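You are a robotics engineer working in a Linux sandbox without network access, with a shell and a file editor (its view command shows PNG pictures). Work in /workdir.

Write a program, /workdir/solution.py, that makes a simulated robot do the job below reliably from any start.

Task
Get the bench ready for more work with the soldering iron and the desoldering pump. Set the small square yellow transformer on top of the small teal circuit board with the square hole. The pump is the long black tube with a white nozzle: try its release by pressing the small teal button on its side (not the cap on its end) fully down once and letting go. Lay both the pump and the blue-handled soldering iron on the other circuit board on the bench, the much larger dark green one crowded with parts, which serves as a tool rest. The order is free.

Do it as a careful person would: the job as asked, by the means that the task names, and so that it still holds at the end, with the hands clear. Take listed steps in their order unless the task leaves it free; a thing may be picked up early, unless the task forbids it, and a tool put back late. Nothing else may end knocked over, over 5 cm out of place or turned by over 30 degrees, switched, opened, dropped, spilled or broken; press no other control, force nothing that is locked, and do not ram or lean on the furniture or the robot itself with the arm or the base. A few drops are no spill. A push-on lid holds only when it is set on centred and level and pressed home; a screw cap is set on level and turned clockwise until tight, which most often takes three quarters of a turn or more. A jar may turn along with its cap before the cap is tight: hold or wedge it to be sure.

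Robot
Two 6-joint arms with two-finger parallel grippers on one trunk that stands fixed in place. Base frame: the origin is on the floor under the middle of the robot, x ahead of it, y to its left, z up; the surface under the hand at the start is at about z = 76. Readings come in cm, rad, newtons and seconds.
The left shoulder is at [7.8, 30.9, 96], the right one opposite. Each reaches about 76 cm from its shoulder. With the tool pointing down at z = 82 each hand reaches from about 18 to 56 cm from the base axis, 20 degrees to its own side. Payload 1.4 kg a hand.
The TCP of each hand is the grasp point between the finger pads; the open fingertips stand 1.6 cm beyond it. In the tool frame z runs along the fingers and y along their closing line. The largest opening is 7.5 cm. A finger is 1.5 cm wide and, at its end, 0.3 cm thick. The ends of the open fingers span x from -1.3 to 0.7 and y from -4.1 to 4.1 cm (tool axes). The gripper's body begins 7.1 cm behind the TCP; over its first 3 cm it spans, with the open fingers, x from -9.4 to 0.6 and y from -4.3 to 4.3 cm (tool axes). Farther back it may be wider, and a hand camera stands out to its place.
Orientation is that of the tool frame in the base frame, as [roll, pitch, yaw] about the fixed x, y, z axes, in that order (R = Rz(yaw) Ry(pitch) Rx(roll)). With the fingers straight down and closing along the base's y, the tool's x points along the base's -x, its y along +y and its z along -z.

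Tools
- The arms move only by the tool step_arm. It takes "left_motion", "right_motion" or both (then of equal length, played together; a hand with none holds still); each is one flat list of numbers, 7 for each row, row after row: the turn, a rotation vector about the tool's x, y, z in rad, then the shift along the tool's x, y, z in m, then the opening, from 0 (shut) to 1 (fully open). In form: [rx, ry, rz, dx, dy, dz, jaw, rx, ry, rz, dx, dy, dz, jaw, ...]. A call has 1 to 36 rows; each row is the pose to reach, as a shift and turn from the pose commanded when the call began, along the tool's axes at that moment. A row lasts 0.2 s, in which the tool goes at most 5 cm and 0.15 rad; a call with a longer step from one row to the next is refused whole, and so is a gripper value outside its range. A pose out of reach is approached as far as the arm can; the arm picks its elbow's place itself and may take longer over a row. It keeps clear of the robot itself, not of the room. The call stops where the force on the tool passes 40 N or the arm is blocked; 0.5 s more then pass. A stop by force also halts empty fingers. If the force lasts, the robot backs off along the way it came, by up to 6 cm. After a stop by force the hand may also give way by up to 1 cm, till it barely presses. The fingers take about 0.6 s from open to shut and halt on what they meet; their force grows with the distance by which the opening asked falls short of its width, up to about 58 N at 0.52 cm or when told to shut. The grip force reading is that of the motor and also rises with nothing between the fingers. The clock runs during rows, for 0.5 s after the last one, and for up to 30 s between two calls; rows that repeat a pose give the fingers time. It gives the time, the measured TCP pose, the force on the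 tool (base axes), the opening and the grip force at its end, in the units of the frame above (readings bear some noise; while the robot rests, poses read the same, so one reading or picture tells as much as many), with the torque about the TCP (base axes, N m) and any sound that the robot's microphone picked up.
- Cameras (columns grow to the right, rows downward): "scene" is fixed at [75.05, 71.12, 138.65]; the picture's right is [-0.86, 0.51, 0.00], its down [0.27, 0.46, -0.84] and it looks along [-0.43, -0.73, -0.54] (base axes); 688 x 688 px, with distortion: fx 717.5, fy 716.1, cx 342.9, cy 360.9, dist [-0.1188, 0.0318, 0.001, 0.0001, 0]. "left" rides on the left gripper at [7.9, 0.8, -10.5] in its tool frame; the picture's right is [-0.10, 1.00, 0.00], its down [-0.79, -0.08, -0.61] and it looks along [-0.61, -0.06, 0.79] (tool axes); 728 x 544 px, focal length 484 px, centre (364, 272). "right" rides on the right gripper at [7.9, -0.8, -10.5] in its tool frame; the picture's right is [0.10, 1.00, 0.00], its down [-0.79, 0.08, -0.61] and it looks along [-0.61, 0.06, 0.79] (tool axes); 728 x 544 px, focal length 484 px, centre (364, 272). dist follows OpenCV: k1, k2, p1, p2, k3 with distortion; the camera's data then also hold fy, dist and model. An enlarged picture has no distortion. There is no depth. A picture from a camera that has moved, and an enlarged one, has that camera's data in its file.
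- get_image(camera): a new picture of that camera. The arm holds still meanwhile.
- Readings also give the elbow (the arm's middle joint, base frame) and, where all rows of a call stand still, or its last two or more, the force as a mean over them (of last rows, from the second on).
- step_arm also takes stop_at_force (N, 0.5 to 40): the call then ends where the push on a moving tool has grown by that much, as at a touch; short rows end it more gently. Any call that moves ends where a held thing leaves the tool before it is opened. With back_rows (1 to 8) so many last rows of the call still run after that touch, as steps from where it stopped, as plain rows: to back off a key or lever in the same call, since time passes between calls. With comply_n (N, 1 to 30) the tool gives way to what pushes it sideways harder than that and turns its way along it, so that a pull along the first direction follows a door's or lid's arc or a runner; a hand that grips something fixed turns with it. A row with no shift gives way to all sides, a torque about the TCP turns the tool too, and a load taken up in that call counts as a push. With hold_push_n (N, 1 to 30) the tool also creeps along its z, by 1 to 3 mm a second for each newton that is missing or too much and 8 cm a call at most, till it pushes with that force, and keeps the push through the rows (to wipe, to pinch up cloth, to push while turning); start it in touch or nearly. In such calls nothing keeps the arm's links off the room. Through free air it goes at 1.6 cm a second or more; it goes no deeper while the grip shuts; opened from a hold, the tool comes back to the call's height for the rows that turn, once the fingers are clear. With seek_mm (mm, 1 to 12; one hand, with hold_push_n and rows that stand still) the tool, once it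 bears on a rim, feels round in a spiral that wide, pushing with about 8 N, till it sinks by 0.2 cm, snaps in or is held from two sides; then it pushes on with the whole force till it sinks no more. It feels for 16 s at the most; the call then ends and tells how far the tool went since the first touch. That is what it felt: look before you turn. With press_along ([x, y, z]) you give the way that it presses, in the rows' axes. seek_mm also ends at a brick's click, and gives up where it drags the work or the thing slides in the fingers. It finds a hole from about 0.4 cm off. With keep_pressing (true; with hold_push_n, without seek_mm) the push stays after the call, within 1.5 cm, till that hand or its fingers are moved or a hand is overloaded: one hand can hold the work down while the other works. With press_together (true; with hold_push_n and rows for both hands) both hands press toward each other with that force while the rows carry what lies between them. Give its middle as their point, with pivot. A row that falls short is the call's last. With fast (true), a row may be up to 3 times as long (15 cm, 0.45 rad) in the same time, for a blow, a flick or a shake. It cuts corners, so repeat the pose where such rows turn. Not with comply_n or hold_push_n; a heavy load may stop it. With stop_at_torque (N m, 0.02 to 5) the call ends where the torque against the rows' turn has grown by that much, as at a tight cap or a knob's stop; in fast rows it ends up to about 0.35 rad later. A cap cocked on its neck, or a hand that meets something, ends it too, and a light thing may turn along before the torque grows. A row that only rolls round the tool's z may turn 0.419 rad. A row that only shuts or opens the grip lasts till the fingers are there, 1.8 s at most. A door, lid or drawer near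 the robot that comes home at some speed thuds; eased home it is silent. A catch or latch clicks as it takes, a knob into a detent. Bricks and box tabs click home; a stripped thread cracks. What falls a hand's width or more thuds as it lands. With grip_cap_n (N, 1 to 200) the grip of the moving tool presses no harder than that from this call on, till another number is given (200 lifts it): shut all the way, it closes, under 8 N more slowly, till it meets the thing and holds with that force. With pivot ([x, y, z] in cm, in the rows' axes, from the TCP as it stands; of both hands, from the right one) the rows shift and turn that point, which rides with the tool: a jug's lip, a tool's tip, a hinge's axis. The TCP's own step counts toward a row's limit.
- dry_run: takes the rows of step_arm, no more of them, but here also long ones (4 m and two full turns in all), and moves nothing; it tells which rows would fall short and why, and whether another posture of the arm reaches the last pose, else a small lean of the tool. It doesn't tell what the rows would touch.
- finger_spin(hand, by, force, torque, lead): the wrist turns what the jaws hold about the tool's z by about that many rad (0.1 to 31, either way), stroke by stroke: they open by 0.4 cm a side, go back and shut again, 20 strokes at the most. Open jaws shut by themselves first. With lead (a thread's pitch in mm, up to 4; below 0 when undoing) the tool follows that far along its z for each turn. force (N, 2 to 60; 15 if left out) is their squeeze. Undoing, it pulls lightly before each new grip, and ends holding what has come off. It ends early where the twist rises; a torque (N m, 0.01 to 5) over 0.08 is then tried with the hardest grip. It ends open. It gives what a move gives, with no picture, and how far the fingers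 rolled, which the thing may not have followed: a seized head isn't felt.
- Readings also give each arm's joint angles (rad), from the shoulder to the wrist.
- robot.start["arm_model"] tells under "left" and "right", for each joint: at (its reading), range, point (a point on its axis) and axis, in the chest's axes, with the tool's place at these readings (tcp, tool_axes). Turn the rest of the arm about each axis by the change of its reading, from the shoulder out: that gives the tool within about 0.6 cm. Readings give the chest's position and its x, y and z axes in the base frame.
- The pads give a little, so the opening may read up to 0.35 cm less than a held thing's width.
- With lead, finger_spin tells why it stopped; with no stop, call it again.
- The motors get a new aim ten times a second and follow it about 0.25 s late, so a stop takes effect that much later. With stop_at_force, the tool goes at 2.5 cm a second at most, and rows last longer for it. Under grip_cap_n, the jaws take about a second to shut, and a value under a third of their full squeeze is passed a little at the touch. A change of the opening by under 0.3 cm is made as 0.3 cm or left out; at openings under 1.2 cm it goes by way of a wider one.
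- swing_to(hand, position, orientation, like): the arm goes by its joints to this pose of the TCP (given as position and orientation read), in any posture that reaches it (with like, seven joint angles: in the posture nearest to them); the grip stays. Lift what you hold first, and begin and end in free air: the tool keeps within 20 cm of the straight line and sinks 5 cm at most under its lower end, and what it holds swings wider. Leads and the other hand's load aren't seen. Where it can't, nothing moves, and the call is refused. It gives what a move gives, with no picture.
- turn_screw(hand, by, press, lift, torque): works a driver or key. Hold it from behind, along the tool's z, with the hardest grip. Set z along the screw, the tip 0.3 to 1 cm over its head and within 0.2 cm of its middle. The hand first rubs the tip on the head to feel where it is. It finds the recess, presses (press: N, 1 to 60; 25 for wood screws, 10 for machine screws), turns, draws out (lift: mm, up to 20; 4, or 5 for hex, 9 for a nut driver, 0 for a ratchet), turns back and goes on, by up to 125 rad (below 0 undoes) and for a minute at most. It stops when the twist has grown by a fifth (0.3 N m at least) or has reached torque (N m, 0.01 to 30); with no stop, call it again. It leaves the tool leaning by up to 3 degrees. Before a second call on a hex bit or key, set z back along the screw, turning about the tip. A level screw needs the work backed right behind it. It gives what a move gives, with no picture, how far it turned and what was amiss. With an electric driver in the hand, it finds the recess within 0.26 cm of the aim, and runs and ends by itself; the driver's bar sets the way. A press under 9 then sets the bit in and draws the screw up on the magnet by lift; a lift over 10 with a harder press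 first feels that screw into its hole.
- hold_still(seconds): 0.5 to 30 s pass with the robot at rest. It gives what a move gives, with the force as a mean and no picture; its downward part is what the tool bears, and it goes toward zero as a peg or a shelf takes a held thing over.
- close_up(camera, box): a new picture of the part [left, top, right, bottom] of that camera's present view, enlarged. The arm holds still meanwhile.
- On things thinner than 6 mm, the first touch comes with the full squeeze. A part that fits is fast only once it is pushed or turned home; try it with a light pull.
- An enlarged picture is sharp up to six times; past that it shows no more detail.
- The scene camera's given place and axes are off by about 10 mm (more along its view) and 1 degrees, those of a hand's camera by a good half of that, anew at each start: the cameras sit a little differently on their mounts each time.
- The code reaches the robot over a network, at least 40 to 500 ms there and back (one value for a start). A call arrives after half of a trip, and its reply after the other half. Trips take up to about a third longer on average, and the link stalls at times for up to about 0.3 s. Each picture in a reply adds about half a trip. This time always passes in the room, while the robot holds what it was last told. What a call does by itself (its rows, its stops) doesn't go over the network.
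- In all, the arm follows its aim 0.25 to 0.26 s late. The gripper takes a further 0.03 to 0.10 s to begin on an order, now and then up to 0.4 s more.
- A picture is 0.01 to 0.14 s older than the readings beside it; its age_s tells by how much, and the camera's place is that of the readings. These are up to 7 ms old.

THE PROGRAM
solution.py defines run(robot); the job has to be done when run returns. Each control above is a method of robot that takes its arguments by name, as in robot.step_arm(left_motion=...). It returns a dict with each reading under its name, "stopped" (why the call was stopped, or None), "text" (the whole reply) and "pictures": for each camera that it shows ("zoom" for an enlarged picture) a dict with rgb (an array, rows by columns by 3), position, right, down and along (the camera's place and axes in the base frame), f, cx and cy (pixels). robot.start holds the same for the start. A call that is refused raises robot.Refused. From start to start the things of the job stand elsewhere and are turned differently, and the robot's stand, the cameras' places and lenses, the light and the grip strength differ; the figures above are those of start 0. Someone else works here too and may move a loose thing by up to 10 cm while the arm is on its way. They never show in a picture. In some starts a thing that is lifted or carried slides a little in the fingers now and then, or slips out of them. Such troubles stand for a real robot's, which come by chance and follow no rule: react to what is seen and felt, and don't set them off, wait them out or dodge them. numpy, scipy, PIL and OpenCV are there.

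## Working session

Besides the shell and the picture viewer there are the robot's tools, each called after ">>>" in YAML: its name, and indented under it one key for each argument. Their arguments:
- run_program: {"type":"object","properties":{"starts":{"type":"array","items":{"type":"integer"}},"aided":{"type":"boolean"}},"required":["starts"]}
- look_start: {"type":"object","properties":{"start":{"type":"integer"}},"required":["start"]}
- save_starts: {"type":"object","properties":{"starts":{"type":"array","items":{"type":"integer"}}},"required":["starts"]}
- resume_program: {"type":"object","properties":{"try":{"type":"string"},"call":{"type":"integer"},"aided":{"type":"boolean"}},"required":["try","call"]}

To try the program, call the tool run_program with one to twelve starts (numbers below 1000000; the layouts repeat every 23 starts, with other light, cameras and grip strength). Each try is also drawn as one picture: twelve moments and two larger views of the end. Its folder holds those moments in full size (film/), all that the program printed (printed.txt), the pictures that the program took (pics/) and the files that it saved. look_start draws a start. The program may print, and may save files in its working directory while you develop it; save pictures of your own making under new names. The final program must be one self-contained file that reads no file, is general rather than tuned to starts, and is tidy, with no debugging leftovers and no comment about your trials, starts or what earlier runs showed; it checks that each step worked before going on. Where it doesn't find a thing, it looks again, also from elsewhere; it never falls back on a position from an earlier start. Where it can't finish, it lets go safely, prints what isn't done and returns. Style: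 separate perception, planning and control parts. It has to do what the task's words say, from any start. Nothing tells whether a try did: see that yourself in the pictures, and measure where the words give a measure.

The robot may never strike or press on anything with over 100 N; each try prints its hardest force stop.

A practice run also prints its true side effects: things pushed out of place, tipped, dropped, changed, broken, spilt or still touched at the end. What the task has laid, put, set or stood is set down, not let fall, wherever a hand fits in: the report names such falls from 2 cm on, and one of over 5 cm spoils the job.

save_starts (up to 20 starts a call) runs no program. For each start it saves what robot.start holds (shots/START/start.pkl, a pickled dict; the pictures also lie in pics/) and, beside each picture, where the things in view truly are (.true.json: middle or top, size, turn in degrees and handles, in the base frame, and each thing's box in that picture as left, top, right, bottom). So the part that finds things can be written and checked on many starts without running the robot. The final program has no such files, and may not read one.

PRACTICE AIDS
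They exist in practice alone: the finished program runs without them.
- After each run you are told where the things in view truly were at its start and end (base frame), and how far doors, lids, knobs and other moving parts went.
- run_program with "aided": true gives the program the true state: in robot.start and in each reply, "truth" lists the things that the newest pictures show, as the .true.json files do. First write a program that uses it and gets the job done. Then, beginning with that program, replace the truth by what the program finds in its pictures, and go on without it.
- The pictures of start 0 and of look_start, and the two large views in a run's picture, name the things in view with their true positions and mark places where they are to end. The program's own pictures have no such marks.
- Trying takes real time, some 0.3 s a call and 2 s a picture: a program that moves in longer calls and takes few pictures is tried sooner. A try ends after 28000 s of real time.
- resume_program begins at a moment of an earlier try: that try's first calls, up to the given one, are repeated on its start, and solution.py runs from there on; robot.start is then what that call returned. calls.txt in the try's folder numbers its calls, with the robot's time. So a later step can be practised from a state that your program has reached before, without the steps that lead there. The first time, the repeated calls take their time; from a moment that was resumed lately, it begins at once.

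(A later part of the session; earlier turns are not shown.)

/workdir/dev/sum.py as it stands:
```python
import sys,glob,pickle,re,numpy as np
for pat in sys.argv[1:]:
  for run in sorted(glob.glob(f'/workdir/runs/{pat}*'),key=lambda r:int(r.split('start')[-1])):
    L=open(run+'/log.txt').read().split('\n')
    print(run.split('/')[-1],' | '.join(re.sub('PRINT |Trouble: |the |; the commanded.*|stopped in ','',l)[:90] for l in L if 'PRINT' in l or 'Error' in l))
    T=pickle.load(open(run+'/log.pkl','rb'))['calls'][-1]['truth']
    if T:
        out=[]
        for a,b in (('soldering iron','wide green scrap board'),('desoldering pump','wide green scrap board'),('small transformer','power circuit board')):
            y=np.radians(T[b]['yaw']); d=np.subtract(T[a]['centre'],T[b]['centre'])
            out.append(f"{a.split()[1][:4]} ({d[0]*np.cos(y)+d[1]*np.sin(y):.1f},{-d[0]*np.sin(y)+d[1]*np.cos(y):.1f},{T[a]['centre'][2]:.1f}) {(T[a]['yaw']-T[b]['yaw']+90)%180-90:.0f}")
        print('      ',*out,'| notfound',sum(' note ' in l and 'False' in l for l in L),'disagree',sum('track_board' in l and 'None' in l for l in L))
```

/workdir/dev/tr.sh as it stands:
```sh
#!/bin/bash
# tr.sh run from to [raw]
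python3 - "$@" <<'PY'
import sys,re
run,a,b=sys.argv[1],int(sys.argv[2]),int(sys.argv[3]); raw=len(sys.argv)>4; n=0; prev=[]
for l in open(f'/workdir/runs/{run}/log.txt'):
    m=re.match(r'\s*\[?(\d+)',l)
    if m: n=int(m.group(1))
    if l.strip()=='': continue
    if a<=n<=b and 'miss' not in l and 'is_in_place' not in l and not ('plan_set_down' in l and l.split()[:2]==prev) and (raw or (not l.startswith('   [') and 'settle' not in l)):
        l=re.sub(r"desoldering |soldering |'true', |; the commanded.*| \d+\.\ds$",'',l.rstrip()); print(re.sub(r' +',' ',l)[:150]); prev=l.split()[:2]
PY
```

>>> run_program:
  starts: [7,11,4,10,13,14]
  aided: true

```text
start 7: the program ran to its end; ended at 677 s after 338 calls; force stops 0; side effects: none; picture: runs/012_start7/film.png
truly, at the start (base frame, cm): small transformer middle [43.2, 30.2, 76.6], turned -20.0 degrees; power circuit board middle [35.8, 7.6, 76.9], turned -102.0 degrees; pump release button middle [46.7, 20.3, 78.1], slid to -0.0 (shut 0.0, open 0.2); desoldering pump middle [44.0, 19.0, 77.1], turned -166.0 degrees; wide green scrap board middle [44.4, -25.6, 76.8], turned -170.0 degrees; soldering iron middle [57.4, 1.7, 77.1], turned 0.0 degrees; iron temperature wheel middle [51.3, 1.5, 77.8], turned to 25.0 degrees (shut -125.0, open 125.0); pump plunger middle [51.5, 20.9, 77.1], slid to -0.0 (shut 0.0, open 4.0)
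truly, at the end (base frame, cm): small transformer middle [35.5, 6.5, 78.2], turned -39.0 degrees; power circuit board middle [35.7, 7.1, 76.9], turned -100.0 degrees; pump release button middle [47.6, -23.1, 77.9], slid to -0.0 (shut 0.0, open 0.2); desoldering pump middle [44.6, -22.4, 78.1], turned -173.0 degrees; wide green scrap board middle [44.4, -25.6, 76.8], turned -170.0 degrees; soldering iron middle [45.6, -27.9, 77.9], turned 9.0 degrees; iron temperature wheel middle [39.7, -28.8, 79.1], turned to 25.0 degrees (shut -125.0, open 125.0); pump plunger middle [52.2, -21.4, 78.8], slid to -0.0 (shut 0.0, open 4.0); soldering iron cord middle [58.8, -8.1, 77.3]
truly, parts that move: pump release button slides from 0 (shut) to 2 (open) mm: -0 at the start, -0 to 2 on the way, -0 at the end; iron temperature wheel turns from -125 (shut) to 125 (open) degrees: 25 at the start, 25 to 25 on the way, 25 at the end; pump plunger slides from 0 (shut) to 40 (open) mm: -0 at the start, -0 to -0 on the way, -0 at the end; nipper handle turns from 0 (shut) to 30 (open) degrees: 29.8 at the start, 29.8 to 29.8 on the way, 29.8 at the end; tweezer leaf turns from 0 (shut) to 3 (open) degrees: 3.2 at the start, 3.2 to 3.2 on the way, 3.2 at the end
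338 (2 troubles) The job is done.

start 11: the program ran to its end; ended at 576 s after 266 calls; force stops 0; side effects: none; picture: runs/012_start11/film.png
truly, at the start (base frame, cm): small transformer middle [29.5, 12.7, 76.6], turned 96.0 degrees; power circuit board middle [31.7, -0.9, 76.9], turned 14.0 degrees; pump release button middle [44.5, 14.8, 77.9], slid to -0.0 (shut 0.0, open 0.2); desoldering pump middle [46.6, 12.6, 77.1], turned -63.0 degrees; wide green scrap board middle [42.0, -26.5, 76.8], turned 69.0 degrees; soldering iron middle [52.4, -8.3, 77.1], turned 0.0 degrees; iron temperature wheel middle [46.3, -8.5, 77.7], turned to 25.0 degrees (shut -125.0, open 125.0); pump plunger middle [43.0, 19.5, 77.1], slid to -0.0 (shut 0.0, open 4.0); soldering iron cord middle [61.5, 5.6, 77.0]; large screwdriver middle [76.0, 23.5, 77.1], turned -15.0 degrees
truly, at the end (base frame, cm): small transformer middle [32.3, -3.1, 78.3], turned 54.0 degrees; power circuit board middle [31.4, -1.5, 76.9], turned 8.0 degrees; pump release button middle [38.1, -21.9, 77.7], slid to -0.0 (shut 0.0, open 0.2); desoldering pump middle [37.8, -24.9, 78.5], turned -111.0 degrees; wide green scrap board middle [42.0, -26.5, 76.8], turned 69.0 degrees; soldering iron middle [44.6, -27.4, 78.0], turned 57.0 degrees; iron temperature wheel middle [41.6, -32.5, 79.4], turned to 25.0 degrees (shut -125.0, open 125.0); pump plunger middle [40.6, -17.8, 78.5], slid to -0.0 (shut 0.0, open 4.0); soldering iron cord middle [55.5, -14.5, 77.1]; white solvent dish middle [64.0, -39.0, 77.7], turned -90.0 degrees
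truly, parts that move: pump release button slides from 0 (shut) to 2 (open) mm: -0 at the start, -0 to 2 on the way, -0 at the end; iron temperature wheel turns from -125 (shut) to 125 (open) degrees: 25 at the start, 25 to 25 on the way, 25 at the end; pump plunger slides from 0 (shut) to 40 (open) mm: -0 at the start, -0 to -0 on the way, -0 at the end; nipper handle turns from 0 (shut) to 30 (open) degrees: 29.8 at the start, 29.8 to 29.8 on the way, 29.8 at the end; bench outlet switch turns from -12 (shut) to 12 (open) degrees: -12 at the start, -12 to -12 on the way, -12 at the end
266 (0 troubles) The job is done.

start 4: the program ran to its end; ended at 671 s after 351 calls; force stops 0; side effects: none; picture: runs/012_start4/film.png
truly, at the start (base frame, cm): small transformer middle [44.9, 11.6, 76.6], turned 78.0 degrees; power circuit board middle [36.8, -2.7, 76.9], turned -163.0 degrees; pump release button middle [52.7, 15.1, 78.1], slid to -0.0 (shut 0.0, open 0.2); desoldering pump middle [53.3, 12.2, 77.1], turned -90.0 degrees; wide green scrap board middle [43.1, -25.2, 76.8], turned 46.0 degrees; soldering iron middle [65.5, -7.7, 77.1], turned 173.0 degrees; pump plunger middle [53.3, 19.9, 77.1], slid to -0.0 (shut 0.0, open 4.0); iron temperature wheel middle [71.5, -8.6, 77.6], turned to 25.0 degrees (shut -125.0, open 125.0)
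truly, at the end (base frame, cm): small transformer middle [34.8, -1.8, 78.3], turned 132.0 degrees; power circuit board middle [36.8, -2.7, 76.9], turned -163.0 degrees; pump release button middle [50.3, -19.4, 77.7], slid to -0.0 (shut 0.0, open 0.2); desoldering pump middle [49.2, -22.3, 78.1], turned -127.0 degrees; wide green scrap board middle [50.7, -24.3, 76.8], turned 45.0 degrees; soldering iron middle [52.6, -26.9, 78.1], turned -136.0 degrees; pump plunger middle [53.8, -16.2, 78.9], slid to -0.0 (shut 0.0, open 4.0); iron temperature wheel middle [56.9, -22.7, 78.2], turned to 25.0 degrees (shut -125.0, open 125.0)
truly, parts that move: pump release button slides from 0 (shut) to 2 (open) mm: -0 at the start, -0 to 2 on the way, -0 at the end; pump plunger slides from 0 (shut) to 40 (open) mm: -0 at the start, -0 to -0 on the way, -0 at the end; iron temperature wheel turns from -125 (shut) to 125 (open) degrees: 25 at the start, 25 to 25 on the way, 25 at the end; nipper handle turns from 0 (shut) to 30 (open) degrees: 29.8 at the start, 29.8 to 29.8 on the way, 29.8 at the end; bench outlet switch turns from -12 (shut) to 12 (open) degrees: -12 at the start, -12 to -12 on the way, -12 at the end
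351 (1 troubles) The job is done.

start 10: the program ran to its end; ended at 781 s after 338 calls; force stops 0; side effects: none; picture: runs/012_start10/film.png
truly, at the start (base frame, cm): small transformer middle [40.3, 11.5, 76.6], turned 159.0 degrees; power circuit board middle [36.0, -6.3, 76.9], turned -99.0 degrees; pump release button middle [54.7, 11.8, 78.0], slid to -0.0 (shut 0.0, open 0.2); desoldering pump middle [54.9, 8.9, 77.1], turned -101.0 degrees; wide green scrap board middle [44.0, -35.3, 76.8], turned 56.0 degrees; soldering iron middle [57.3, -8.2, 77.1], turned 0.0 degrees; iron temperature wheel middle [51.3, -8.4, 77.7], turned to 25.0 degrees (shut -125.0, open 125.0); pump plunger middle [56.4, 16.4, 77.2], slid to -0.0 (shut 0.0, open 4.0); soldering iron cord middle [67.3, 6.1, 76.7]; white solvent dish middle [69.0, -39.0, 77.7], turned -90.0 degrees
truly, at the end (base frame, cm): small transformer middle [34.6, -7.2, 78.3], turned 156.0 degrees; power circuit board middle [36.0, -6.3, 76.9], turned -99.0 degrees; pump release button middle [43.7, -32.7, 77.5], slid to -0.0 (shut 0.0, open 0.2); desoldering pump middle [42.5, -35.6, 77.6], turned -133.0 degrees; wide green scrap board middle [44.1, -35.2, 76.8], turned 55.0 degrees; soldering iron middle [47.2, -37.1, 77.9], turned 49.0 degrees; iron temperature wheel middle [43.5, -41.7, 79.0], turned to 25.0 degrees (shut -125.0, open 125.0); pump plunger middle [47.8, -29.9, 77.7], slid to -0.0 (shut 0.0, open 4.0); soldering iron cord middle [60.0, -21.0, 77.3]
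truly, parts that move: pump release button slides from 0 (shut) to 2 (open) mm: -0 at the start, -0 to 2 on the way, -0 at the end; iron temperature wheel turns from -125 (shut) to 125 (open) degrees: 25 at the start, 25 to 25 on the way, 25 at the end; pump plunger slides from 0 (shut) to 40 (open) mm: -0 at the start, -0 to -0 on the way, -0 at the end; nipper handle turns from 0 (shut) to 30 (open) degrees: 29.8 at the start, 29.8 to 29.8 on the way, 29.8 at the end
338 (0 troubles) The job is done.

start 13: the program ran to its end; ended at 806 s after 378 calls; force stops 0; side effects: none; picture: runs/012_start13/film.png
truly, at the start (base frame, cm): small transformer middle [34.9, 26.1, 76.6], turned 0.0 degrees; power circuit board middle [32.8, 4.6, 76.9], turned -163.0 degrees; pump release button middle [44.7, 19.1, 78.1], slid to -0.0 (shut 0.0, open 0.2); desoldering pump middle [44.7, 16.1, 77.1], turned -101.0 degrees; wide green scrap board middle [35.8, -17.3, 76.8], turned 108.0 degrees; soldering iron middle [56.4, -0.3, 77.1], turned 11.0 degrees; pump plunger middle [46.3, 23.7, 77.1], slid to -0.0 (shut 0.0, open 4.0); iron temperature wheel middle [50.6, -1.7, 77.7], turned to 25.0 degrees (shut -125.0, open 125.0); soldering iron cord middle [63.9, 8.7, 76.7]; large screwdriver middle [76.0, 33.5, 77.1], turned -15.0 degrees
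truly, at the end (base frame, cm): small transformer middle [31.6, 5.1, 78.3], turned -42.0 degrees; power circuit board middle [32.8, 4.6, 76.9], turned -163.0 degrees; pump release button middle [33.1, -14.8, 77.9], slid to -0.0 (shut 0.0, open 0.2); desoldering pump middle [33.3, -17.9, 78.1], turned -65.0 degrees; wide green scrap board middle [35.8, -17.3, 76.8], turned 108.0 degrees; soldering iron middle [38.0, -16.1, 78.4], turned -70.0 degrees; pump plunger middle [30.1, -11.0, 78.9], slid to -0.0 (shut 0.0, open 4.0); iron temperature wheel middle [35.8, -10.5, 78.5], turned to 25.0 degrees (shut -125.0, open 125.0); white solvent dish middle [64.0, -29.0, 77.7], turned -90.0 degrees
truly, parts that move: pump release button slides from 0 (shut) to 2 (open) mm: -0 at the start, -0 to 2 on the way, -0 at the end; pump plunger slides from 0 (shut) to 40 (open) mm: -0 at the start, -0 to -0 on the way, -0 at the end; iron temperature wheel turns from -125 (shut) to 125 (open) degrees: 25 at the start, 25 to 25 on the way, 25 at the end; nipper handle turns from 0 (shut) to 30 (open) degrees: 29.8 at the start, 29.8 to 29.8 on the way, 29.8 at the end; bench outlet switch turns from -12 (shut) to 12 (open) degrees: -12 at the start, -12 to -12 on the way, -12 at the end
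378 (3 troubles) The job is done.

start 14: the program ran to its end; ended at 622 s after 337 calls; force stops 0; side effects: none; picture: runs/012_start14/film.png
truly, at the start (base frame, cm): small transformer middle [25.1, 17.3, 76.6], turned -21.0 degrees; power circuit board middle [27.8, -8.3, 76.9], turned 92.0 degrees; pump release button middle [36.6, 12.6, 78.1], slid to -0.0 (shut 0.0, open 0.2); desoldering pump middle [37.5, 9.8, 77.1], turned -83.0 degrees; wide green scrap board middle [34.2, -35.9, 76.8], turned 36.0 degrees; soldering iron middle [47.0, 0.1, 77.1], turned 92.0 degrees; pump plunger middle [36.6, 17.4, 77.1], slid to -0.0 (shut 0.0, open 4.0); iron temperature wheel middle [47.0, -5.9, 77.6], turned to 25.0 degrees (shut -125.0, open 125.0); soldering iron cord middle [62.8, -0.1, 76.7]; large screwdriver middle [71.0, 23.5, 77.1], turned -15.0 degrees; white solvent dish middle [59.0, -39.0, 77.7], turned -90.0 degrees; steel parts dish middle [67.0, -28.0, 77.0], turned -90.0 degrees
truly, at the end (base frame, cm): small transformer middle [28.8, -6.7, 78.3], turned -58.0 degrees; power circuit board middle [27.8, -8.3, 76.9], turned 92.0 degrees; pump release button middle [34.5, -31.3, 77.8], slid to -0.0 (shut 0.0, open 0.2); desoldering pump middle [32.7, -33.8, 78.3], turned -145.0 degrees; wide green scrap board middle [34.1, -35.8, 76.8], turned 36.0 degrees; soldering iron middle [36.3, -37.7, 77.8], turned 40.0 degrees; iron temperature wheel middle [31.6, -41.4, 78.8], turned to 25.0 degrees (shut -125.0, open 125.0); pump plunger middle [39.0, -29.3, 78.5], slid to -0.0 (shut 0.0, open 4.0); soldering iron cord middle [54.5, -27.2, 77.3]; white solvent dish middle [59.0, -39.0, 77.7], turned -90.0 degrees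; large screwdriver middle [71.0, 23.5, 77.1], turned -15.0 degrees
truly, parts that move: pump release button slides from 0 (shut) to 2 (open) mm: -0 at the start, -0 to 2 on the way, -0 at the end; pump plunger slides from 0 (shut) to 40 (open) mm: -0 at the start, -0 to -0 on the way, -0 at the end; iron temperature wheel turns from -125 (shut) to 125 (open) degrees: 25 at the start, 25 to 25 on the way, 25 at the end; nipper handle turns from 0 (shut) to 30 (open) degrees: 29.8 at the start, 29.8 to 29.8 on the way, 29.8 at the end; bench outlet switch turns from -12 (shut) to 12 (open) degrees: -12 at the start, -12 to -12 on the way, -12 at the end
337 (1 troubles) The job is done.
```

```bash
cd /workdir/dev; rm -rf ../runs/012_*/pics; python sum.py 012; grep -H SQUEEZE ../runs/012_*/log.txt | cut -c1-330; for s in 7 13 10; do echo == $s; ./tr.sh 012_start$s 0 999 | grep -i "pump\|PRINT\|SQUEE" | cut -c1-140; done
```

```text
012_start4 245 left arm stopped: row 8 (left hand): held thing left tool | 351 The job is done.
       iron (-0.5,-3.2,78.1) -1 pump (0.4,2.5,78.1) 8 tran (1.6,-1.4,78.3) -65 | notfound 0 disagree 0
012_start7 74 right arm stopped: row 7 (right hand): held thing left tool | 161 fingers did not get button down | 338 The job is done.
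       iron (-0.8,2.5,77.9) -1 pump (-0.8,-3.1,78.1) -3 tran (0.6,-0.1,78.2) 61 | notfound 0 disagree 0
012_start10 338 The job is done.
       iron (0.2,-3.6,77.9) -6 pump (-1.2,1.1,77.6) -8 tran (1.1,-1.2,78.3) 75 | notfound 0 disagree 0
012_start11 266 The job is done.
       iron (0.1,-2.7,78.0) -12 pump (-0.0,4.5,78.5) 0 tran (0.7,-1.7,78.3) 46 | notfound 0 disagree 0
012_start13 114 fingers are 0.0 cm apart and do not hold desoldering pump | 142 desoldering pump is no longer where it was seen | 207 desoldering pump is no longer where it was seen | 378 The job is done.
       iron (0.5,-2.5,78.4) 2 pump (0.2,2.6,78.1) 7 tran (1.0,-0.8,78.3) -59 | notfound 3 disagree 0
012_start14 70 right arm stopped: row 7 (right hand): held thing left tool | 337 The job is done.
       iron (0.7,-2.8,77.8) 4 pump (0.0,2.4,78.3) -1 tran (1.6,-1.1,78.3) 30 | notfound 0 disagree 0
../runs/012_start10/log.txt:142 SQUEEZE 2.27 46.3 {'centre': [50.2, 16.3, 77.1], 'handles': [[49.9, 16.5, 77.1]], 'moves': 'slides', 'axis': [0.87, -0.5, -0.01], 'now': 0.2, 'shut_open': [0.0, 0.2]}
../runs/012_start11/log.txt:118 SQUEEZE 2.24 50.5 {'centre': [43.2, 14.1, 76.6], 'handles': [[42.9, 14.0, 76.4]], 'moves': 'slides', 'axis': [0.75, 0.39, 0.54], 'now': 0.2, 'shut_open': [0.0, 0.2]}
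../runs/012_start13/log.txt:230 SQUEEZE 2.26 52.6 {'centre': [49.1, 18.2, 76.6], 'handles': [[49.4, 18.1, 76.4]], 'moves': 'slides', 'axis': [-0.84, 0.15, 0.52], 'now': 0.2, 'shut_open': [0.0, 0.2]}
../runs/012_start14/log.txt:188 SQUEEZE 2.27 55.5 {'centre': [44.4, 8.7, 77.1], 'handles': [[44.1, 8.7, 77.1]], 'moves': 'slides', 'axis': [1.0, 0.0, 0.0], 'now': 0.2, 'shut_open': [0.0, 0.2]}
../runs/012_start4/log.txt:164 SQUEEZE 2.26 46.6 {'centre': [52.2, 7.6, 77.6], 'handles': [[52.0, 7.6, 77.7]], 'moves': 'slides', 'axis': [0.85, 0.01, -0.53], 'now': 0.2, 'shut_open': [0.0, 0.2]}
../runs/012_start7/log.txt:157 SQUEEZE 1.94 46.1 {'centre': [47.8, 15.8, 76.5], 'handles': [[47.9, 15.5, 76.3]], 'moves': 'slides', 'axis': [-0.21, 0.84, 0.5], 'now': -0.0, 'shut_open': [0.0, 0.2]}
../runs/012_start7/log.txt:191 SQUEEZE 2.3 46.0 {'centre': [47.7, 16.0, 76.6], 'handles': [[47.8, 15.7, 76.4]], 'moves': 'slides', 'axis': [-0.22, 0.84, 0.5], 'now': 0.2, 'shut_open': [0.0, 0.2]}
== 7
39 note pump True (43.99,17.95,77.03|y-167 e0 r26) [0.73] ([44.0, 19.0, 77.1], -166.0, 30)
45 note pump True (43.94,17.87,77.08|y-167 e-0 r27) [0.9] ([44.0, 19.0, 77.1], -166.0, 30)
74 PRINT Trouble: the right arm stopped: stopped in row 7 (right hand): the held thing left the tool
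143 note pump True (44.67,14.97,77.14|y-167 e0 r-116) [0.8] ([44.7, 16.2, 77.1], -165.0, -121)
146 track_thing pump (44.71,14.89,77.14|y-167 e0 r-120) [0.6] ([44.7, 16.2, 77.1], -165.0, -121)
151 track_thing pump (44.82,14.89,77.14|y-166 e0 r-125) [0.61] ([44.7, 16.2, 77.1], -165.0, -121)
157 SQUEEZE 1.94 46.1 {'centre': [47.8, 15.8, 76.5], 'handles': [[47.9, 15.5, 76.3]], 'moves': 'slides', 'axis': [-0.21, 0.84, 0.5], 'now': 
161 PRINT Trouble: the fingers did not get the button down
180 note pump True (44.65,14.93,77.20|y-168 e1 r-116) [0.86] ([44.7, 16.1, 77.1], -166.0, -119)
183 track_thing pump (44.78,14.80,77.21|y-167 e1 r-121) [0.71] ([44.7, 16.1, 77.1], -166.0, -119)
187 track_thing pump (44.85,14.80,77.21|y-167 e1 r-125) [0.61] ([44.7, 16.1, 77.1], -166.0, -119)
191 SQUEEZE 2.3 46.0 {'centre': [47.7, 16.0, 76.6], 'handles': [[47.8, 15.7, 76.4]], 'moves': 'slides', 'axis': [-0.22, 0.84, 0.5], 'now': 0
210 note pump True (44.53,15.15,77.18|y-168 e1 r-119) [0.82] ([44.6, 16.3, 77.1], -166.0, -120)
214 track_thing pump (44.40,14.92,77.18|y-168 e1 r-115) [0.7] ([44.6, 16.3, 77.1], -166.0, -120)
217 track_thing pump (44.74,15.00,77.18|y-168 e1 r-122) [0.74] ([44.6, 16.3, 77.1], -166.0, -120)
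246 note pump True (43.69,-23.49,78.10|y-174 e-5 r-102) [0.99] ([44.6, -22.4, 78.1], -173.0, -111)
324 note pump True (43.68,-23.51,78.06|y-174 e-5 r-101) [0.99] ([44.6, -22.4, 78.1], -173.0, -111)
338 PRINT The job is done.
== 13
39 note pump True (44.96,14.60,77.14|y-104 e0 r30) [0.58] ([44.7, 16.1, 77.1], -101.0, 29)
45 note pump True (44.97,14.57,77.16|y-105 e4 r33) [0.86] ([44.7, 16.1, 77.1], -101.0, 29)
104 note pump True (44.72,14.65,78.17|y-101 e-10 r175) [0.85] ([44.7, 16.1, 77.1], -101.0, 29)
107 track_thing pump (44.57,14.52,78.17|y-101 e-10 r177) [0.49] ([44.7, 16.1, 77.1], -101.0, 29)
110 track_thing pump (44.55,14.41,78.17|y-101 e-10 r-179) [0.4] ([44.7, 16.1, 77.1], -101.0, 29)
114 PRINT Trouble: the fingers are 0.0 cm apart and do not hold the pump
133 note pump True (47.99,13.76,77.28|y-103 e-0 r180) [0.56] ([47.8, 15.5, 77.1], -101.0, -121)
139 note pump True (48.05,13.86,77.23|y-103 e1 r-112) [0.67] ([47.8, 15.5, 77.1], -101.0, -121)
142 track_thing pump None [0.17] ([47.8, 15.5, 77.1], -101.0, -121)
142 note pump True (24.57,8.22,78.50|y53 e-0 r180) [0.38] ([47.8, 15.5, 77.1], -101.0, -121)
142 PRINT Trouble: the pump is no longer where it was seen
156 note pump False (24.57,8.22,78.50|y53 e-0 r180) [0.18] ([47.8, 15.5, 77.1], -101.0, -121)
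156 note pump True (13.94,12.57,78.50|y3 e0 r180) [0.18] ([47.8, 15.5, 77.1], -101.0, -121)
162 note pump False (13.94,12.57,78.50|y3 e0 r180) [0.29] ([47.8, 15.5, 77.1], -101.0, -121)
198 note pump True (48.08,13.98,77.26|y-103 e-0 r-112) [0.34] ([47.8, 15.5, 77.1], -101.0, -121)
204 note pump True (48.03,13.79,77.19|y-102 e-1 r-110) [0.74] ([47.8, 15.5, 77.1], -101.0, -121)
207 track_thing pump None [0.08] ([47.8, 15.5, 77.1], -101.0, -121)
207 note pump False (48.03,13.79,77.19|y-102 e-1 r-110) [0.11] ([47.8, 15.5, 77.1], -101.0, -121)
207 PRINT Trouble: the pump is no longer where it was seen
221 note pump True (48.15,13.68,76.89|y-101 e-4 r-112) [0.67] ([47.8, 15.5, 77.1], -101.0, -121)
224 track_thing pump (48.00,14.03,76.89|y-102 e-4 r-100) [0.62] ([47.8, 15.5, 77.1], -101.0, -121)
227 track_thing pump (48.04,13.64,76.88|y-103 e-4 r-93) [0.48] ([47.8, 15.5, 77.1], -101.0, -121)
230 SQUEEZE 2.26 52.6 {'centre': [49.1, 18.2, 76.6], 'handles': [[49.4, 18.1, 76.4]], 'moves': 'slides', 'axis': [-0.84, 0.15, 0.52], 'now':
249 note pump True (47.27,13.89,77.20|y-103 e1 r-83) [0.95] ([47.0, 15.6, 77.1], -101.0, -91)
252 track_thing pump (47.27,13.89,77.20|y-103 e1 r-83) [0.24] ([47.0, 15.6, 77.1], -101.0, -91)
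255 track_thing pump (47.20,14.08,77.20|y-103 e1 r-86) [0.44] ([47.0, 15.6, 77.1], -101.0, -91)
286 note pump True (32.66,-19.25,78.01|y-67 e-5 r-100) [0.83] ([33.3, -17.9, 78.1], -65.0, -112)
364 note pump True (32.62,-19.34,78.18|y-67 e-5 r-90) [0.83] ([33.3, -17.9, 78.1], -65.0, -112)
378 PRINT The job is done.
== 10
39 note pump True (54.32,10.12,77.19|y-100 e0 r45) [0.81] ([54.9, 8.9, 77.1], -101.0, 43)
45 note pump True (54.30,9.90,77.35|y-101 e1 r43) [0.98] ([54.9, 8.9, 77.1], -101.0, 43)
59 note pump True (54.31,9.92,77.39|y-101 e1 r45) [0.93] ([54.9, 8.9, 77.1], -101.0, 43)
63 track_thing pump (54.17,10.10,77.39|y-100 e0 r42) [0.82] ([54.9, 8.9, 77.1], -101.0, 43)
66 track_thing pump (54.12,9.57,77.39|y-100 e1 r36) [0.73] ([54.9, 8.9, 77.1], -101.0, 43)
96 note pump True (49.72,13.73,77.32|y-122 e0 r31) [0.89] ([50.3, 12.7, 77.1], -123.0, 29)
100 track_thing pump (49.51,13.73,77.32|y-120 e0 r32) [0.55] ([50.3, 12.7, 77.1], -123.0, 29)
103 track_thing pump (49.52,13.80,77.32|y-122 e0 r37) [0.63] ([50.3, 12.7, 77.1], -123.0, 29)
133 note pump True (48.87,14.34,77.15|y-118 e2 r74) [0.91] ([49.5, 13.4, 77.1], -119.0, 89)
136 track_thing pump (49.03,14.47,77.15|y-118 e2 r72) [0.55] ([49.5, 13.4, 77.1], -119.0, 89)
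139 track_thing pump (48.95,14.39,77.15|y-118 e2 r73) [0.57] ([49.5, 13.4, 77.1], -119.0, 89)
142 SQUEEZE 2.27 46.3 {'centre': [50.2, 16.3, 77.1], 'handles': [[49.9, 16.5, 77.1]], 'moves': 'slides', 'axis': [0.87, -0.5, -0.01], 'now':
161 note pump True (48.56,14.57,77.27|y-119 e1 r116) [0.8] ([49.1, 13.6, 77.1], -119.0, 121)
165 track_thing pump (48.18,14.93,77.27|y-118 e1 r113) [0.59] ([49.1, 13.6, 77.1], -119.0, 121)
168 track_thing pump (48.20,14.76,77.27|y-118 e1 r113) [0.59] ([49.1, 13.6, 77.1], -119.0, 121)
198 note pump True (42.59,-33.15,77.52|y-117 e-1 r76) [0.88] ([41.9, -34.1, 78.1], -118.0, 107)
308 note pump True (42.99,-34.48,78.18|y-132 e3 r120) [0.86] ([42.5, -35.6, 77.6], -133.0, 95)
338 PRINT The job is done.
```

```bash
cd /workdir/dev; cat e9.py; cat reg.py; ./tr.sh 012_start13 95 114 raw
```

```text
from common import *
# crops round the true pump with masks
ims=[];lab=[]
for a in sys.argv[1:]:
    run,ns=a.split(':'); M,V,T=load(run)
    for n in map(int,ns.split(',')):
        s=Colours(V[n]); im=V[n].rgb.copy(); c=V[n].project(np.array(T[n][NAMES[PUMP]]['centre']))
        m=np.zeros_like(im); m[s.masks['dark']>0]=(90,90,90); m[s.masks['teal']>0]=(0,255,255); m[s.masks['white']>0]=(255,255,255)
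        for i in (im,m): ims.append(cv2.getRectSubPix(i,(460,400),tuple(c))); lab.append(f'{run} {n}')
montage(ims,4,380,labels=lab)
"""reg.py name(i|p|t) runglob... : replays note/track calls; prints the doubtful ones"""
from common import *
import re
from multiprocessing import Pool
name={'i':IRON,'p':PUMP,'t':TRANSFORMER}[sys.argv[1]]
def parse(s):
    m=re.search(r'\(([-\d.]+),([-\d.]+),([-\d.]+)\|y(-?\d+) e(-?\d+) r(-?\d+)\)',s)
    if not m: return None
    x,y,z,a,e,r=map(float,m.groups()); return pose_of((x,y,z),turn([0,0,a*DEG])@turn([0,-e*DEG,0])@turn([r*DEG,0,0]))
def one(run):
    M,V,T=load(run); pics=[]; last=[]; P={}; out=[]; st=[]; miss=0; seen=set()
    for l in open(run+'/log.txt'):
        m=re.match(r'\s+\[(\d+)\] picture',l)
        if m: pics.append(int(m.group(1))); continue
        m=re.match(r'(\d+) (\w+) ',l)
        if not m or m.group(2) in('settle','lower'): continue
        n=int(m.group(1))
        if n>700: break
        if pics: last,pics=pics,[]
        what=next((k for k in SIZE if l.startswith(f'{n} {m.group(2)} {k}')),None)
        if m.group(2) not in('note','track_thing'): continue
        if what==name and (n not in seen) and miss<5 and T[n]:
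            seen.add(n); S=[Colours(V[k]) for k in last if k in V]
            old=P.get(name)
            p=find_thing(name,S,P,0.1) if m.group(2)=='note' else track_thing(name,S[0],P[name])
            sc=SC[0] if SC else -9
            t=T[n][NAMES[name]]; vis=sum(sample(s.view.free,s.view.project(np.array([t['centre']]))).sum()>0 for s in S)
            if t['centre'][2]<70: miss+=1
            e=None if p is None else err(name,p,T[n])
            if e is not None and name==TRANSFORMER and m.group(2)!='note': e[3]=(e[3]+45)%90-45
            bad=(p is None and vis) or (p is not None and (norm(e[:2])>2.3 or abs(e[2])>0.7 or abs(e[3])>5 or sc<(0.45 if 1<len(S)<9 else 0.25)))
            if p is not None and not bad: st.append([sc,*abs(e[2:])])
            if bad: out.append(f"{run.split('/')[-1]} {n} {m.group(2)[:4]}{len(S)} vis{vis} sc{sc} {e} z{t['centre'][2]}"+(f' body {shows_body(name,S[0],old)}' if m.group(2)!='note' else ''))
        if what and parse(l) is not None: P[what]=parse(l)
    return out,st
runs=sorted(r for g in sys.argv[2:] for r in glob.glob(f'/workdir/runs/{g}'))
with Pool(2) as p: R=p.map(one,runs,1)
for o,_ in R:
    for l in o: print(l)
st=np.array([x for _,s in R for x in s]); print(len(st),'good; score,|dz|,|dyaw| mean',st.mean(0),'pct10/90',np.percentile(st[:,0],10),np.percentile(st[:,1:],90,axis=0))
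 [95] picture right
 [96] t218 r rows10 jaw7.5 [ 33.69 -22.66 91.62] F [2.3 2. 0.2] w 7.49 0.0
 [97] picture right
97 note green board True (34.80,-18.60,76.75|y106 e0 r0) [0.83] ([35.8, -17.3, 76.8], 108.0)
 [98] t223 r rows13 jaw7.5 [ 27.14 -33.03 95.91] F [ 1.8 -0.4 -1.2] w 7.49 0.0
 [99] t227 l rows13 jaw7.5 [42.91 21.47 91.63] F [-7. 3.5 -1.6] w 7.49 0.0
 [100] picture left
 [101] t230 l rows10 jaw7.5 [39.21 18.5 91.59] F [ 1. 0. -0.8] w 7.49 0.1
 [102] picture left
 [103] t233 l rows10 jaw7.5 [39.41 13.34 91.56] F [-0.8 0.8 -1. ] w 7.49 0.0
 [104] picture left
104 note pump True (44.72,14.65,78.17|y-101 e-10 r175) [0.85] ([44.7, 16.1, 77.1], -101.0, 29)
104 plan_grasp [0.50 left G(1.0,0,5,20)] 
 [105] t246 l rows25 jaw7.5 [43.14 16.44 87.61] F [ 3. -2.3 -0.2] w 7.49 0.1
 [106] t247 l rows5 jaw7.5 [43.4 16.37 84.61] F [-0.4 0.1 1. ] w 7.49 0.1
 [107] picture left
107 track_thing pump (44.57,14.52,78.17|y-101 e-10 r177) [0.49] ([44.7, 16.1, 77.1], -101.0, 29)
 [108] t249 l rows2 jaw4.2 [43.44 16.34 84.62] F [ 0.5 -1.3 1.5] w 4.21 0.0
 [109] t252 l rows11 jaw4.2 [44.15 15.88 79.02] F [-4.1 2.7 0.7] w 4.21 0.0
109 settle None [0.49] 
 [110] picture left
110 track_thing pump (44.55,14.41,78.17|y-101 e-10 r-179) [0.4] ([44.7, 16.1, 77.1], -101.0, 29)
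 [111] t254 l rows2 jaw2.9 [44.39 15.76 79.14] F [-2. 0.9 0.3] w 2.89 0.1
 [112] t255 l rows2 jaw2.9 [44.3 15.66 79.02] F [-0.7 1.5 1.3] w 2.89 0.1
 [113] t256 l rows2 jaw2.9 [44.39 15.73 78.83] F [-3.8 1.9 1.4] w 2.89 0.1
113 settle None [0.4] 
 [114] t259 l rows6 jaw0.0 {'grip_cap_n': 40} [44.78 15.59 79.1 ] F [-0.5 -0.4 1.6] w 0.0 34.4
114 PRINT Trouble: the fingers are 0.0 cm apart and do not hold the pump
```

```bash
cd /workdir/dev; ./tr.sh 012_start7 143 195 raw; grep settle ../runs/012_start7/log.txt | head -20
```

```text
 [143] picture left
143 note pump True (44.67,14.97,77.14|y-167 e0 r-116) [0.8] ([44.7, 16.2, 77.1], -165.0, -121)
143 plan_grasp [0.37 left G(-2.9,180,5,15)] 
 [144] t316 l rows8 jaw7.5 [47.45 15.9 85.2 ] F [-5.4 2.4 -0.2] w 7.51 0.0
 [145] t317 l rows2 jaw7.5 [47.54 15.89 85.04] F [ 4.3 -2.2 0.9] w 7.51 0.0
 [146] picture left
146 track_thing pump (44.71,14.89,77.14|y-167 e0 r-120) [0.6] ([44.7, 16.2, 77.1], -165.0, -121)
 [147] t319 l rows2 jaw5.0 [47.42 15.97 84.79] F [ 5.8 -1.5 -0.2] w 5.0 0.0
 [148] t322 l rows11 jaw5.0 [47.67 16.66 79.02] F [-0.1 0. 1.3] w 5.0 0.0
 [149] t323 l rows2 jaw5.0 [47.16 16.67 78.48] F [1. 0.6 1.4] w 5.0 0.1
 [150] t324 l rows2 jaw5.0 [47.16 16.58 78.48] F [ 2.1 -0.4 0.8] w 5.0 0.0
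150 settle None [0.6] 
 [151] picture left
151 track_thing pump (44.82,14.89,77.14|y-166 e0 r-125) [0.61] ([44.7, 16.2, 77.1], -165.0, -121)
 [152] t326 l rows2 jaw3.7 [47.08 16.6 78.32] F [ 7.1 -2.5 2. ] w 3.69 0.0
 [153] t327 l rows2 jaw3.7 [47.63 16.31 78.88] F [-4.9 2.5 0.4] w 3.71 0.1
 [154] t328 l rows2 jaw3.7 [47.43 16.67 78.31] F [ 6.2 -2.2 1.9] w 3.71 0.0
 [155] t329 l rows2 jaw3.7 [47.32 16.71 78.35] F [ 6.6 -3.2 -0.1] w 3.71 0.1
 [156] t330 l rows2 jaw3.7 [47.42 16.56 78.81] F [-6. 2.7 -1. ] w 3.71 0.1
156 settle None [0.61] 
 [157] t333 l rows6 jaw0.0 {'grip_cap_n': 50} [47.61 16.57 78.99] F [ 2.4 -1.1 0. ] w 1.94 46.1
157 SQUEEZE 1.94 46.1 {'centre': [47.8, 15.8, 76.5], 'handles': [[47.9, 15.5, 76.3]], 'moves': 'slides', 'axis': [-0.21, 0.84, 0.5], 'now': -0.0, 'shu
 [158] t334 l rows2 jaw3.9 [47.61 16.58 78.99] F [ 3.4 -1.3 -0.6] w 3.94 0.1
 [159] t336 l rows4 jaw3.9 [48.11 16.32 80.42] F [-3.2 1.6 -0.8] w 3.94 0.0
 [160] t337 l rows2 jaw5.5 [48.11 16.3 80.42] F [ 0.2 -0.7 -0.8] w 5.54 0.1
 [161] t339 l rows5 jaw5.5 [48.57 15.6 83.89] F [-4.4 3.7 -0.6] w 5.54 0.0
161 PRINT Trouble: the fingers did not get the button down
 [162] t340 l rows2 jaw6.4 [48.62 15.55 84.08] F [-4.9 2.9 -0.1] w 6.44 0.0
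 [163] t342 l rows5 jaw6.4 [49.14 15.45 85.5 ] F [-6.9 2.9 0. ] w 6.44 0.0
 [164] t343 l rows2 jaw7.5 [49.16 15.43 85.48] F [-0.8 1.7 -0.3] w 7.51 0.2
 [165] t344 l rows2 jaw7.5 [49.4 15.66 85.57] F [-4.6 1. -1.2] w 7.51 0.0
 [166] t348 l rows13 jaw7.5 [25.76 34.71 96.04] F [1.8 0.6 0.8] w 7.51 0.0
 [167] t349 l rows2 jaw7.5 [25.76 34.71 96.04] F [ 2.5 -0.4 -0.4] w 7.51 0.0
 [168] t352 r rows9 jaw7.5 [ 39.81 -21.3 91.57] F [-4.5 -2.3 -0.9] w 7.51 0.1
 [169] picture right
 [170] t355 r rows10 jaw7.5 [ 37.85 -26.25 91.48] F [ 4.8 2.4 -0.3] w 7.51 0.0
 [171] picture right
 [172] t358 r rows10 jaw7.5 [ 40.56 -30.73 91.41] F [-0.8 1.9 -0.4] w 7.51 0.0
 [173] picture right
173 note green board True (43.20,-26.60,76.75|y10 e0 r0) [0.85] ([44.4, -25.6, 76.8], -170.0)
 [174] t363 r rows11 jaw7.5 [ 26.82 -33.61 95.99] F [ 2.6 -0.3 1.6] w 7.51 0.1
 [175] t366 l rows13 jaw7.5 [43.26 22.11 91.77] F [-3.9 0.8 -0.7] w 7.51 0.1
 [176] picture left
 [177] t370 l rows10 jaw7.5 [39.69 18.44 91.73] F [-1.5 0.9 -1.3] w 7.51 0.1
 [178] picture left
 [179] t373 l rows10 jaw7.5 [40.31 13.38 91.59] F [ 2.2 -0.6 0.1] w 7.51 0.2
 [180] picture left
180 note pump True (44.65,14.93,77.20|y-168 e1 r-116) [0.86] ([44.7, 16.1, 77.1], -166.0, -119)
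180 plan_grasp [0.37 left G(-2.9,180,5,15)] 
 [181] t377 l rows8 jaw7.5 [47.43 16.04 85.07] F [-9.9 5.1 -0.1] w 7.51 0.1
 [182] t378 l rows2 jaw7.5 [47.44 15.88 85.07] F [-1.3 2.8 -1.6] w 7.51 0.1
 [183] picture left
183 track_thing pump (44.78,14.80,77.21|y-167 e1 r-121) [0.71] ([44.7, 16.1, 77.1], -166.0, -119)
 [184] t380 l rows2 jaw5.0 [47.48 15.83 85.01] F [ 5.6 -1.5 0.7] w 5.0 0.1
 [185] t384 l rows11 jaw5.0 [47.74 16.57 79.14] F [0.3 0.1 1.9] w 5.0 0.1
 [186] t385 l rows2 jaw5.0 [47.31 16.57 78.89] F [ 0.9 -0.3 0.3] w 5.0 0.1
186 settle None [0.71] 
 [187] picture left
187 track_thing pump (44.85,14.80,77.21|y-167 e1 r-125) [0.61] ([44.7, 16.1, 77.1], -166.0, -119)
 [188] t386 l rows2 jaw3.7 [47.25 16.62 78.7 ] F [ 1.4 -0.3 -0.3] w 3.73 0.1
 [189] t388 l rows2 jaw3.7 [47.81 16.25 79.01] F [-2.4 0.9 -0.2] w 3.73 0.0
 [190] t389 l rows2 jaw3.7 [47.26 16.31 78.6 ] F [-1.2 0.9 1.3] w 3.73 0.1
190 settle None [0.61] 
 [191] t391 l rows6 jaw0.0 {'grip_cap_n': 50} [47.08 16.4 78.41] F [ 3.4 -0.2 1.5] w 2.3 46.0
191 SQUEEZE 2.3 46.0 {'centre': [47.7, 16.0, 76.6], 'handles': [[47.8, 15.7, 76.4]], 'moves': 'slides', 'axis': [-0.22, 0.84, 0.5], 'now': 0.2, 'shut_
 [192] t392 l rows2 jaw3.9 [47.01 16.42 78.44] F [-4.5 1.1 0.4] w 3.91 0.0
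 [193] t394 l rows4 jaw3.9 [47.51 16.27 79.8 ] F [-2.1 1.5 -1.5] w 3.91 0.1
 [194] t395 l rows2 jaw5.5 [47.64 16.21 79.99] F [-3. 0.5 -0.5] w 5.51 0.0
 [195] t397 l rows5 jaw5.5 [48.08 15.4 83.55] F [-3.1 0.6 0.7] w 5.51 0.0
65 settle  None  [0.84]  0.0s
71 settle  None  [0.69]  0.0s
99 settle  None  [0.85]  0.0s
103 settle  None  [0.71]  0.0s
150 settle  None  [0.6]  0.0s
156 settle  None  [0.61]  0.0s
186 settle  None  [0.71]  0.0s
190 settle  None  [0.61]  0.0s
216 settle  None  [0.7]  0.0s
219 settle  None  [0.74]  0.0s
266 settle  None  [0.73]  0.0s
270 settle  None  [0.61]  0.0s
```

```bash
cd /workdir/dev; cat moves.py; python moves.py 012; cat common.py; grep -A1 "\[15[2-7]\]" ../runs/012_start7/log.txt | head -5
```

```text
import pickle,sys,glob,numpy as np
for pat in sys.argv[1:]:
  for run in sorted(glob.glob(f'/workdir/runs/{pat}*')):
    C=pickle.load(open(run+'/log.pkl','rb'))['calls']
    last={};st=None
    for c in C[:900]:
        for k,t in c['truth'].items():
            if 'moves' in t or 'cord' in k or k in('soldering iron','desoldering pump','small transformer'): continue
            if k in last and (np.linalg.norm(np.subtract(t['centre'],last[k]['centre']))>0.8 or abs((t.get('yaw',0)-last[k].get('yaw',0)+180)%360-180)>4):
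                print(run.split('/')[-1],c['n'],k,last[k]['centre'],t['centre'],last[k].get('yaw',0),t.get('yaw',0))
            last[k]=t
012_start11 72 power circuit board [31.6, -1.0, 77.2] [31.4, -1.5, 76.9] 13.0 8.0
012_start4 32 wide green scrap board [43.1, -25.2, 76.8] [50.7, -24.4, 76.8] 46.0 45.0
012_start4 78 steel parts dish [77.0, -23.0, 77.0] [75.0, -22.7, 77.0] -90.0 -68.0
import glob,pickle,sys,time,os
_src=''.join(open(f).read() for f in sorted(glob.glob('/workdir/src/[0-9]*.py')))
open('/workdir/dev/_sol.py','w').write(_src)
from _sol import *
import _sol
np.set_printoptions(precision=2, suppress=True, linewidth=200)
def load_old(run,cal=True):
    st=pickle.load(open(run+'/start.pkl','rb')); L=[l for l in pickle.load(open(run+'/log.pkl','rb')) if l['cam']!='scene']
    M={h:ArmModel(st,h) for h in HANDS}
    if cal:
        for h,v in pickle.load(open(run+'/cal.pkl','rb')).items(): M[h].offsets,M[h].softness,M[h].base_shift,M[h].mount_error=v
    V=[View(l['pic'],l['cam'],M[l['cam']],np.array(l['state'][l['cam']+'_joint angles'])[ArmModel.JOINTS],l['state'][l['cam']+'_width']) for l in L]
    T={}
    for l in L: T.update({x['name']:x for x in l['truth']})
    return M,V,T
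NAMES={IRON:'soldering iron',PUMP:'desoldering pump',TRANSFORMER:'small transformer',GREEN_BOARD:'wide green scrap board',TEAL_BOARD:'power circuit board'}
SC=[]
_bo=_sol.best_of
def _best(c,l):
    SC[:]=sorted([round(float(x[0]),2) for x in c])[::-1][:3]; return _bo(c,l)
_sol.best_of=_best
def err(name,p,T):
    t=T[NAMES[name]]
    return np.r_[p[:3,3]-t['centre'],wrap(yaw_of(p[:3,0])-t['yaw']*DEG,np.pi if name in(GREEN_BOARD,TRANSFORMER) else 2*np.pi)/DEG]
def load(run):
    """models, {call: view}, {call: truth}"""
    if not run.startswith('/'): run='/workdir/runs/'+run
    if os.path.exists(run+'/cal.pkl'):
        M,V,T=load_old(run); return M,dict(enumerate(V)),{i:T for i in range(len(V))}
    D=pickle.load(open(run+'/log.pkl','rb'))
    M={h:ArmModel(D['start'],h) for h in HANDS}
    for h,v in D['cal'].items(): M[h].offsets,M[h].softness,M[h].base_shift,M[h].mount_error=v
    V={};T={}
    for c in D['calls']:
        T[c['n']]=c['truth']
        if 'cam' in c:
            h=c['cam']; f=f"{run}/v{c['n']:03d}.jpg"
            if not os.path.exists(f) or c["n"]>900: continue
            V[c['n']]=View(dict(c['pic'],rgb=cv2.imread(f)[...,::-1]),h,M[h],np.array(c['state'][h+'_joint angles'])[ArmModel.JOINTS],c['state'][h+'_width'])
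    return M,V,T
def montage(ims,cols,w,out='/workdir/dev/m.jpg',labels=None):
    ims=[cv2.resize(np.ascontiguousarray(i),(w,int(i.shape[0]*w/i.shape[1])),interpolation=cv2.INTER_AREA) for i in ims]
    h=max(i.shape[0] for i in ims); O=np.zeros((h*((len(ims)+cols-1)//cols),w*cols,3),np.uint8)
    for k,i in enumerate(ims):
        if labels: cv2.putText(i,str(labels[k]),(3,14),0,0.5,(255,60,60),1)
        O[k//cols*h:k//cols*h+i.shape[0],k%cols*w:k%cols*w+w]=i
    cv2.imwrite(out,O[...,::-1],[cv2.IMWRITE_JPEG_QUALITY,90])
def find(name,S,floor=76.1):
    return BoardMap(name,S).find() if name in SURFACE else find_thing(name,S,floor)
import json
def layout(s):
    st=pickle.load(open(f'/workdir/shots/{s}/start.pkl','rb')); T={}
    for k in (s,s+23,s-23):
        for f in glob.glob(f'/workdir/shots/{k}/pics/*.true.json'):
            for t in json.load(open(f))['things']: T.setdefault(t['name'],t)
    P={n:level_pose(T[k]['centre'],T[k]['yaw']*DEG) for n,k in NAMES.items() if k in T}
    z=-np.array(T['pump release button']['axis']); x=P[PUMP][:3,0]; y=unit(np.cross(z,x)); P[PUMP][:3,:3]=np.c_[x,y,np.cross(x,y)]
    return {h:ArmModel(st,h) for h in HANDS},P
def show(t): return f'({t[0,3]:.0f},{t[1,3]:.0f},{t[2,3]:.1f}|'+','.join(f'{a:.0f}' for a in tool_angles(t)/DEG)+')'
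def showg(g): return f'G({g.along:.1f},{g.facing/DEG:.0f},{g.pitch/DEG:.0f},{g.roll/DEG:.0f})'
   [152] t326 l rows2 jaw3.7  [47.08 16.6  78.32] F [ 7.1 -2.5  2. ] w 3.69 0.0   
   [153] t327 l rows2 jaw3.7  [47.63 16.31 78.88] F [-4.9  2.5  0.4] w 3.71 0.1   
   [154] t328 l rows2 jaw3.7  [47.43 16.67 78.31] F [ 6.2 -2.2  1.9] w 3.71 0.0   
   [155] t329 l rows2 jaw3.7  [47.32 16.71 78.35] F [ 6.6 -3.2 -0.1] w 3.71 0.1   
   [156] t330 l rows2 jaw3.7  [47.42 16.56 78.81] F [-6.   2.7 -1. ] w 3.71 0.1   
```

```bash
cd /workdir/dev; python e9.py 012_start13:100,102,104,142,207,252
```

```text
(no output)
```

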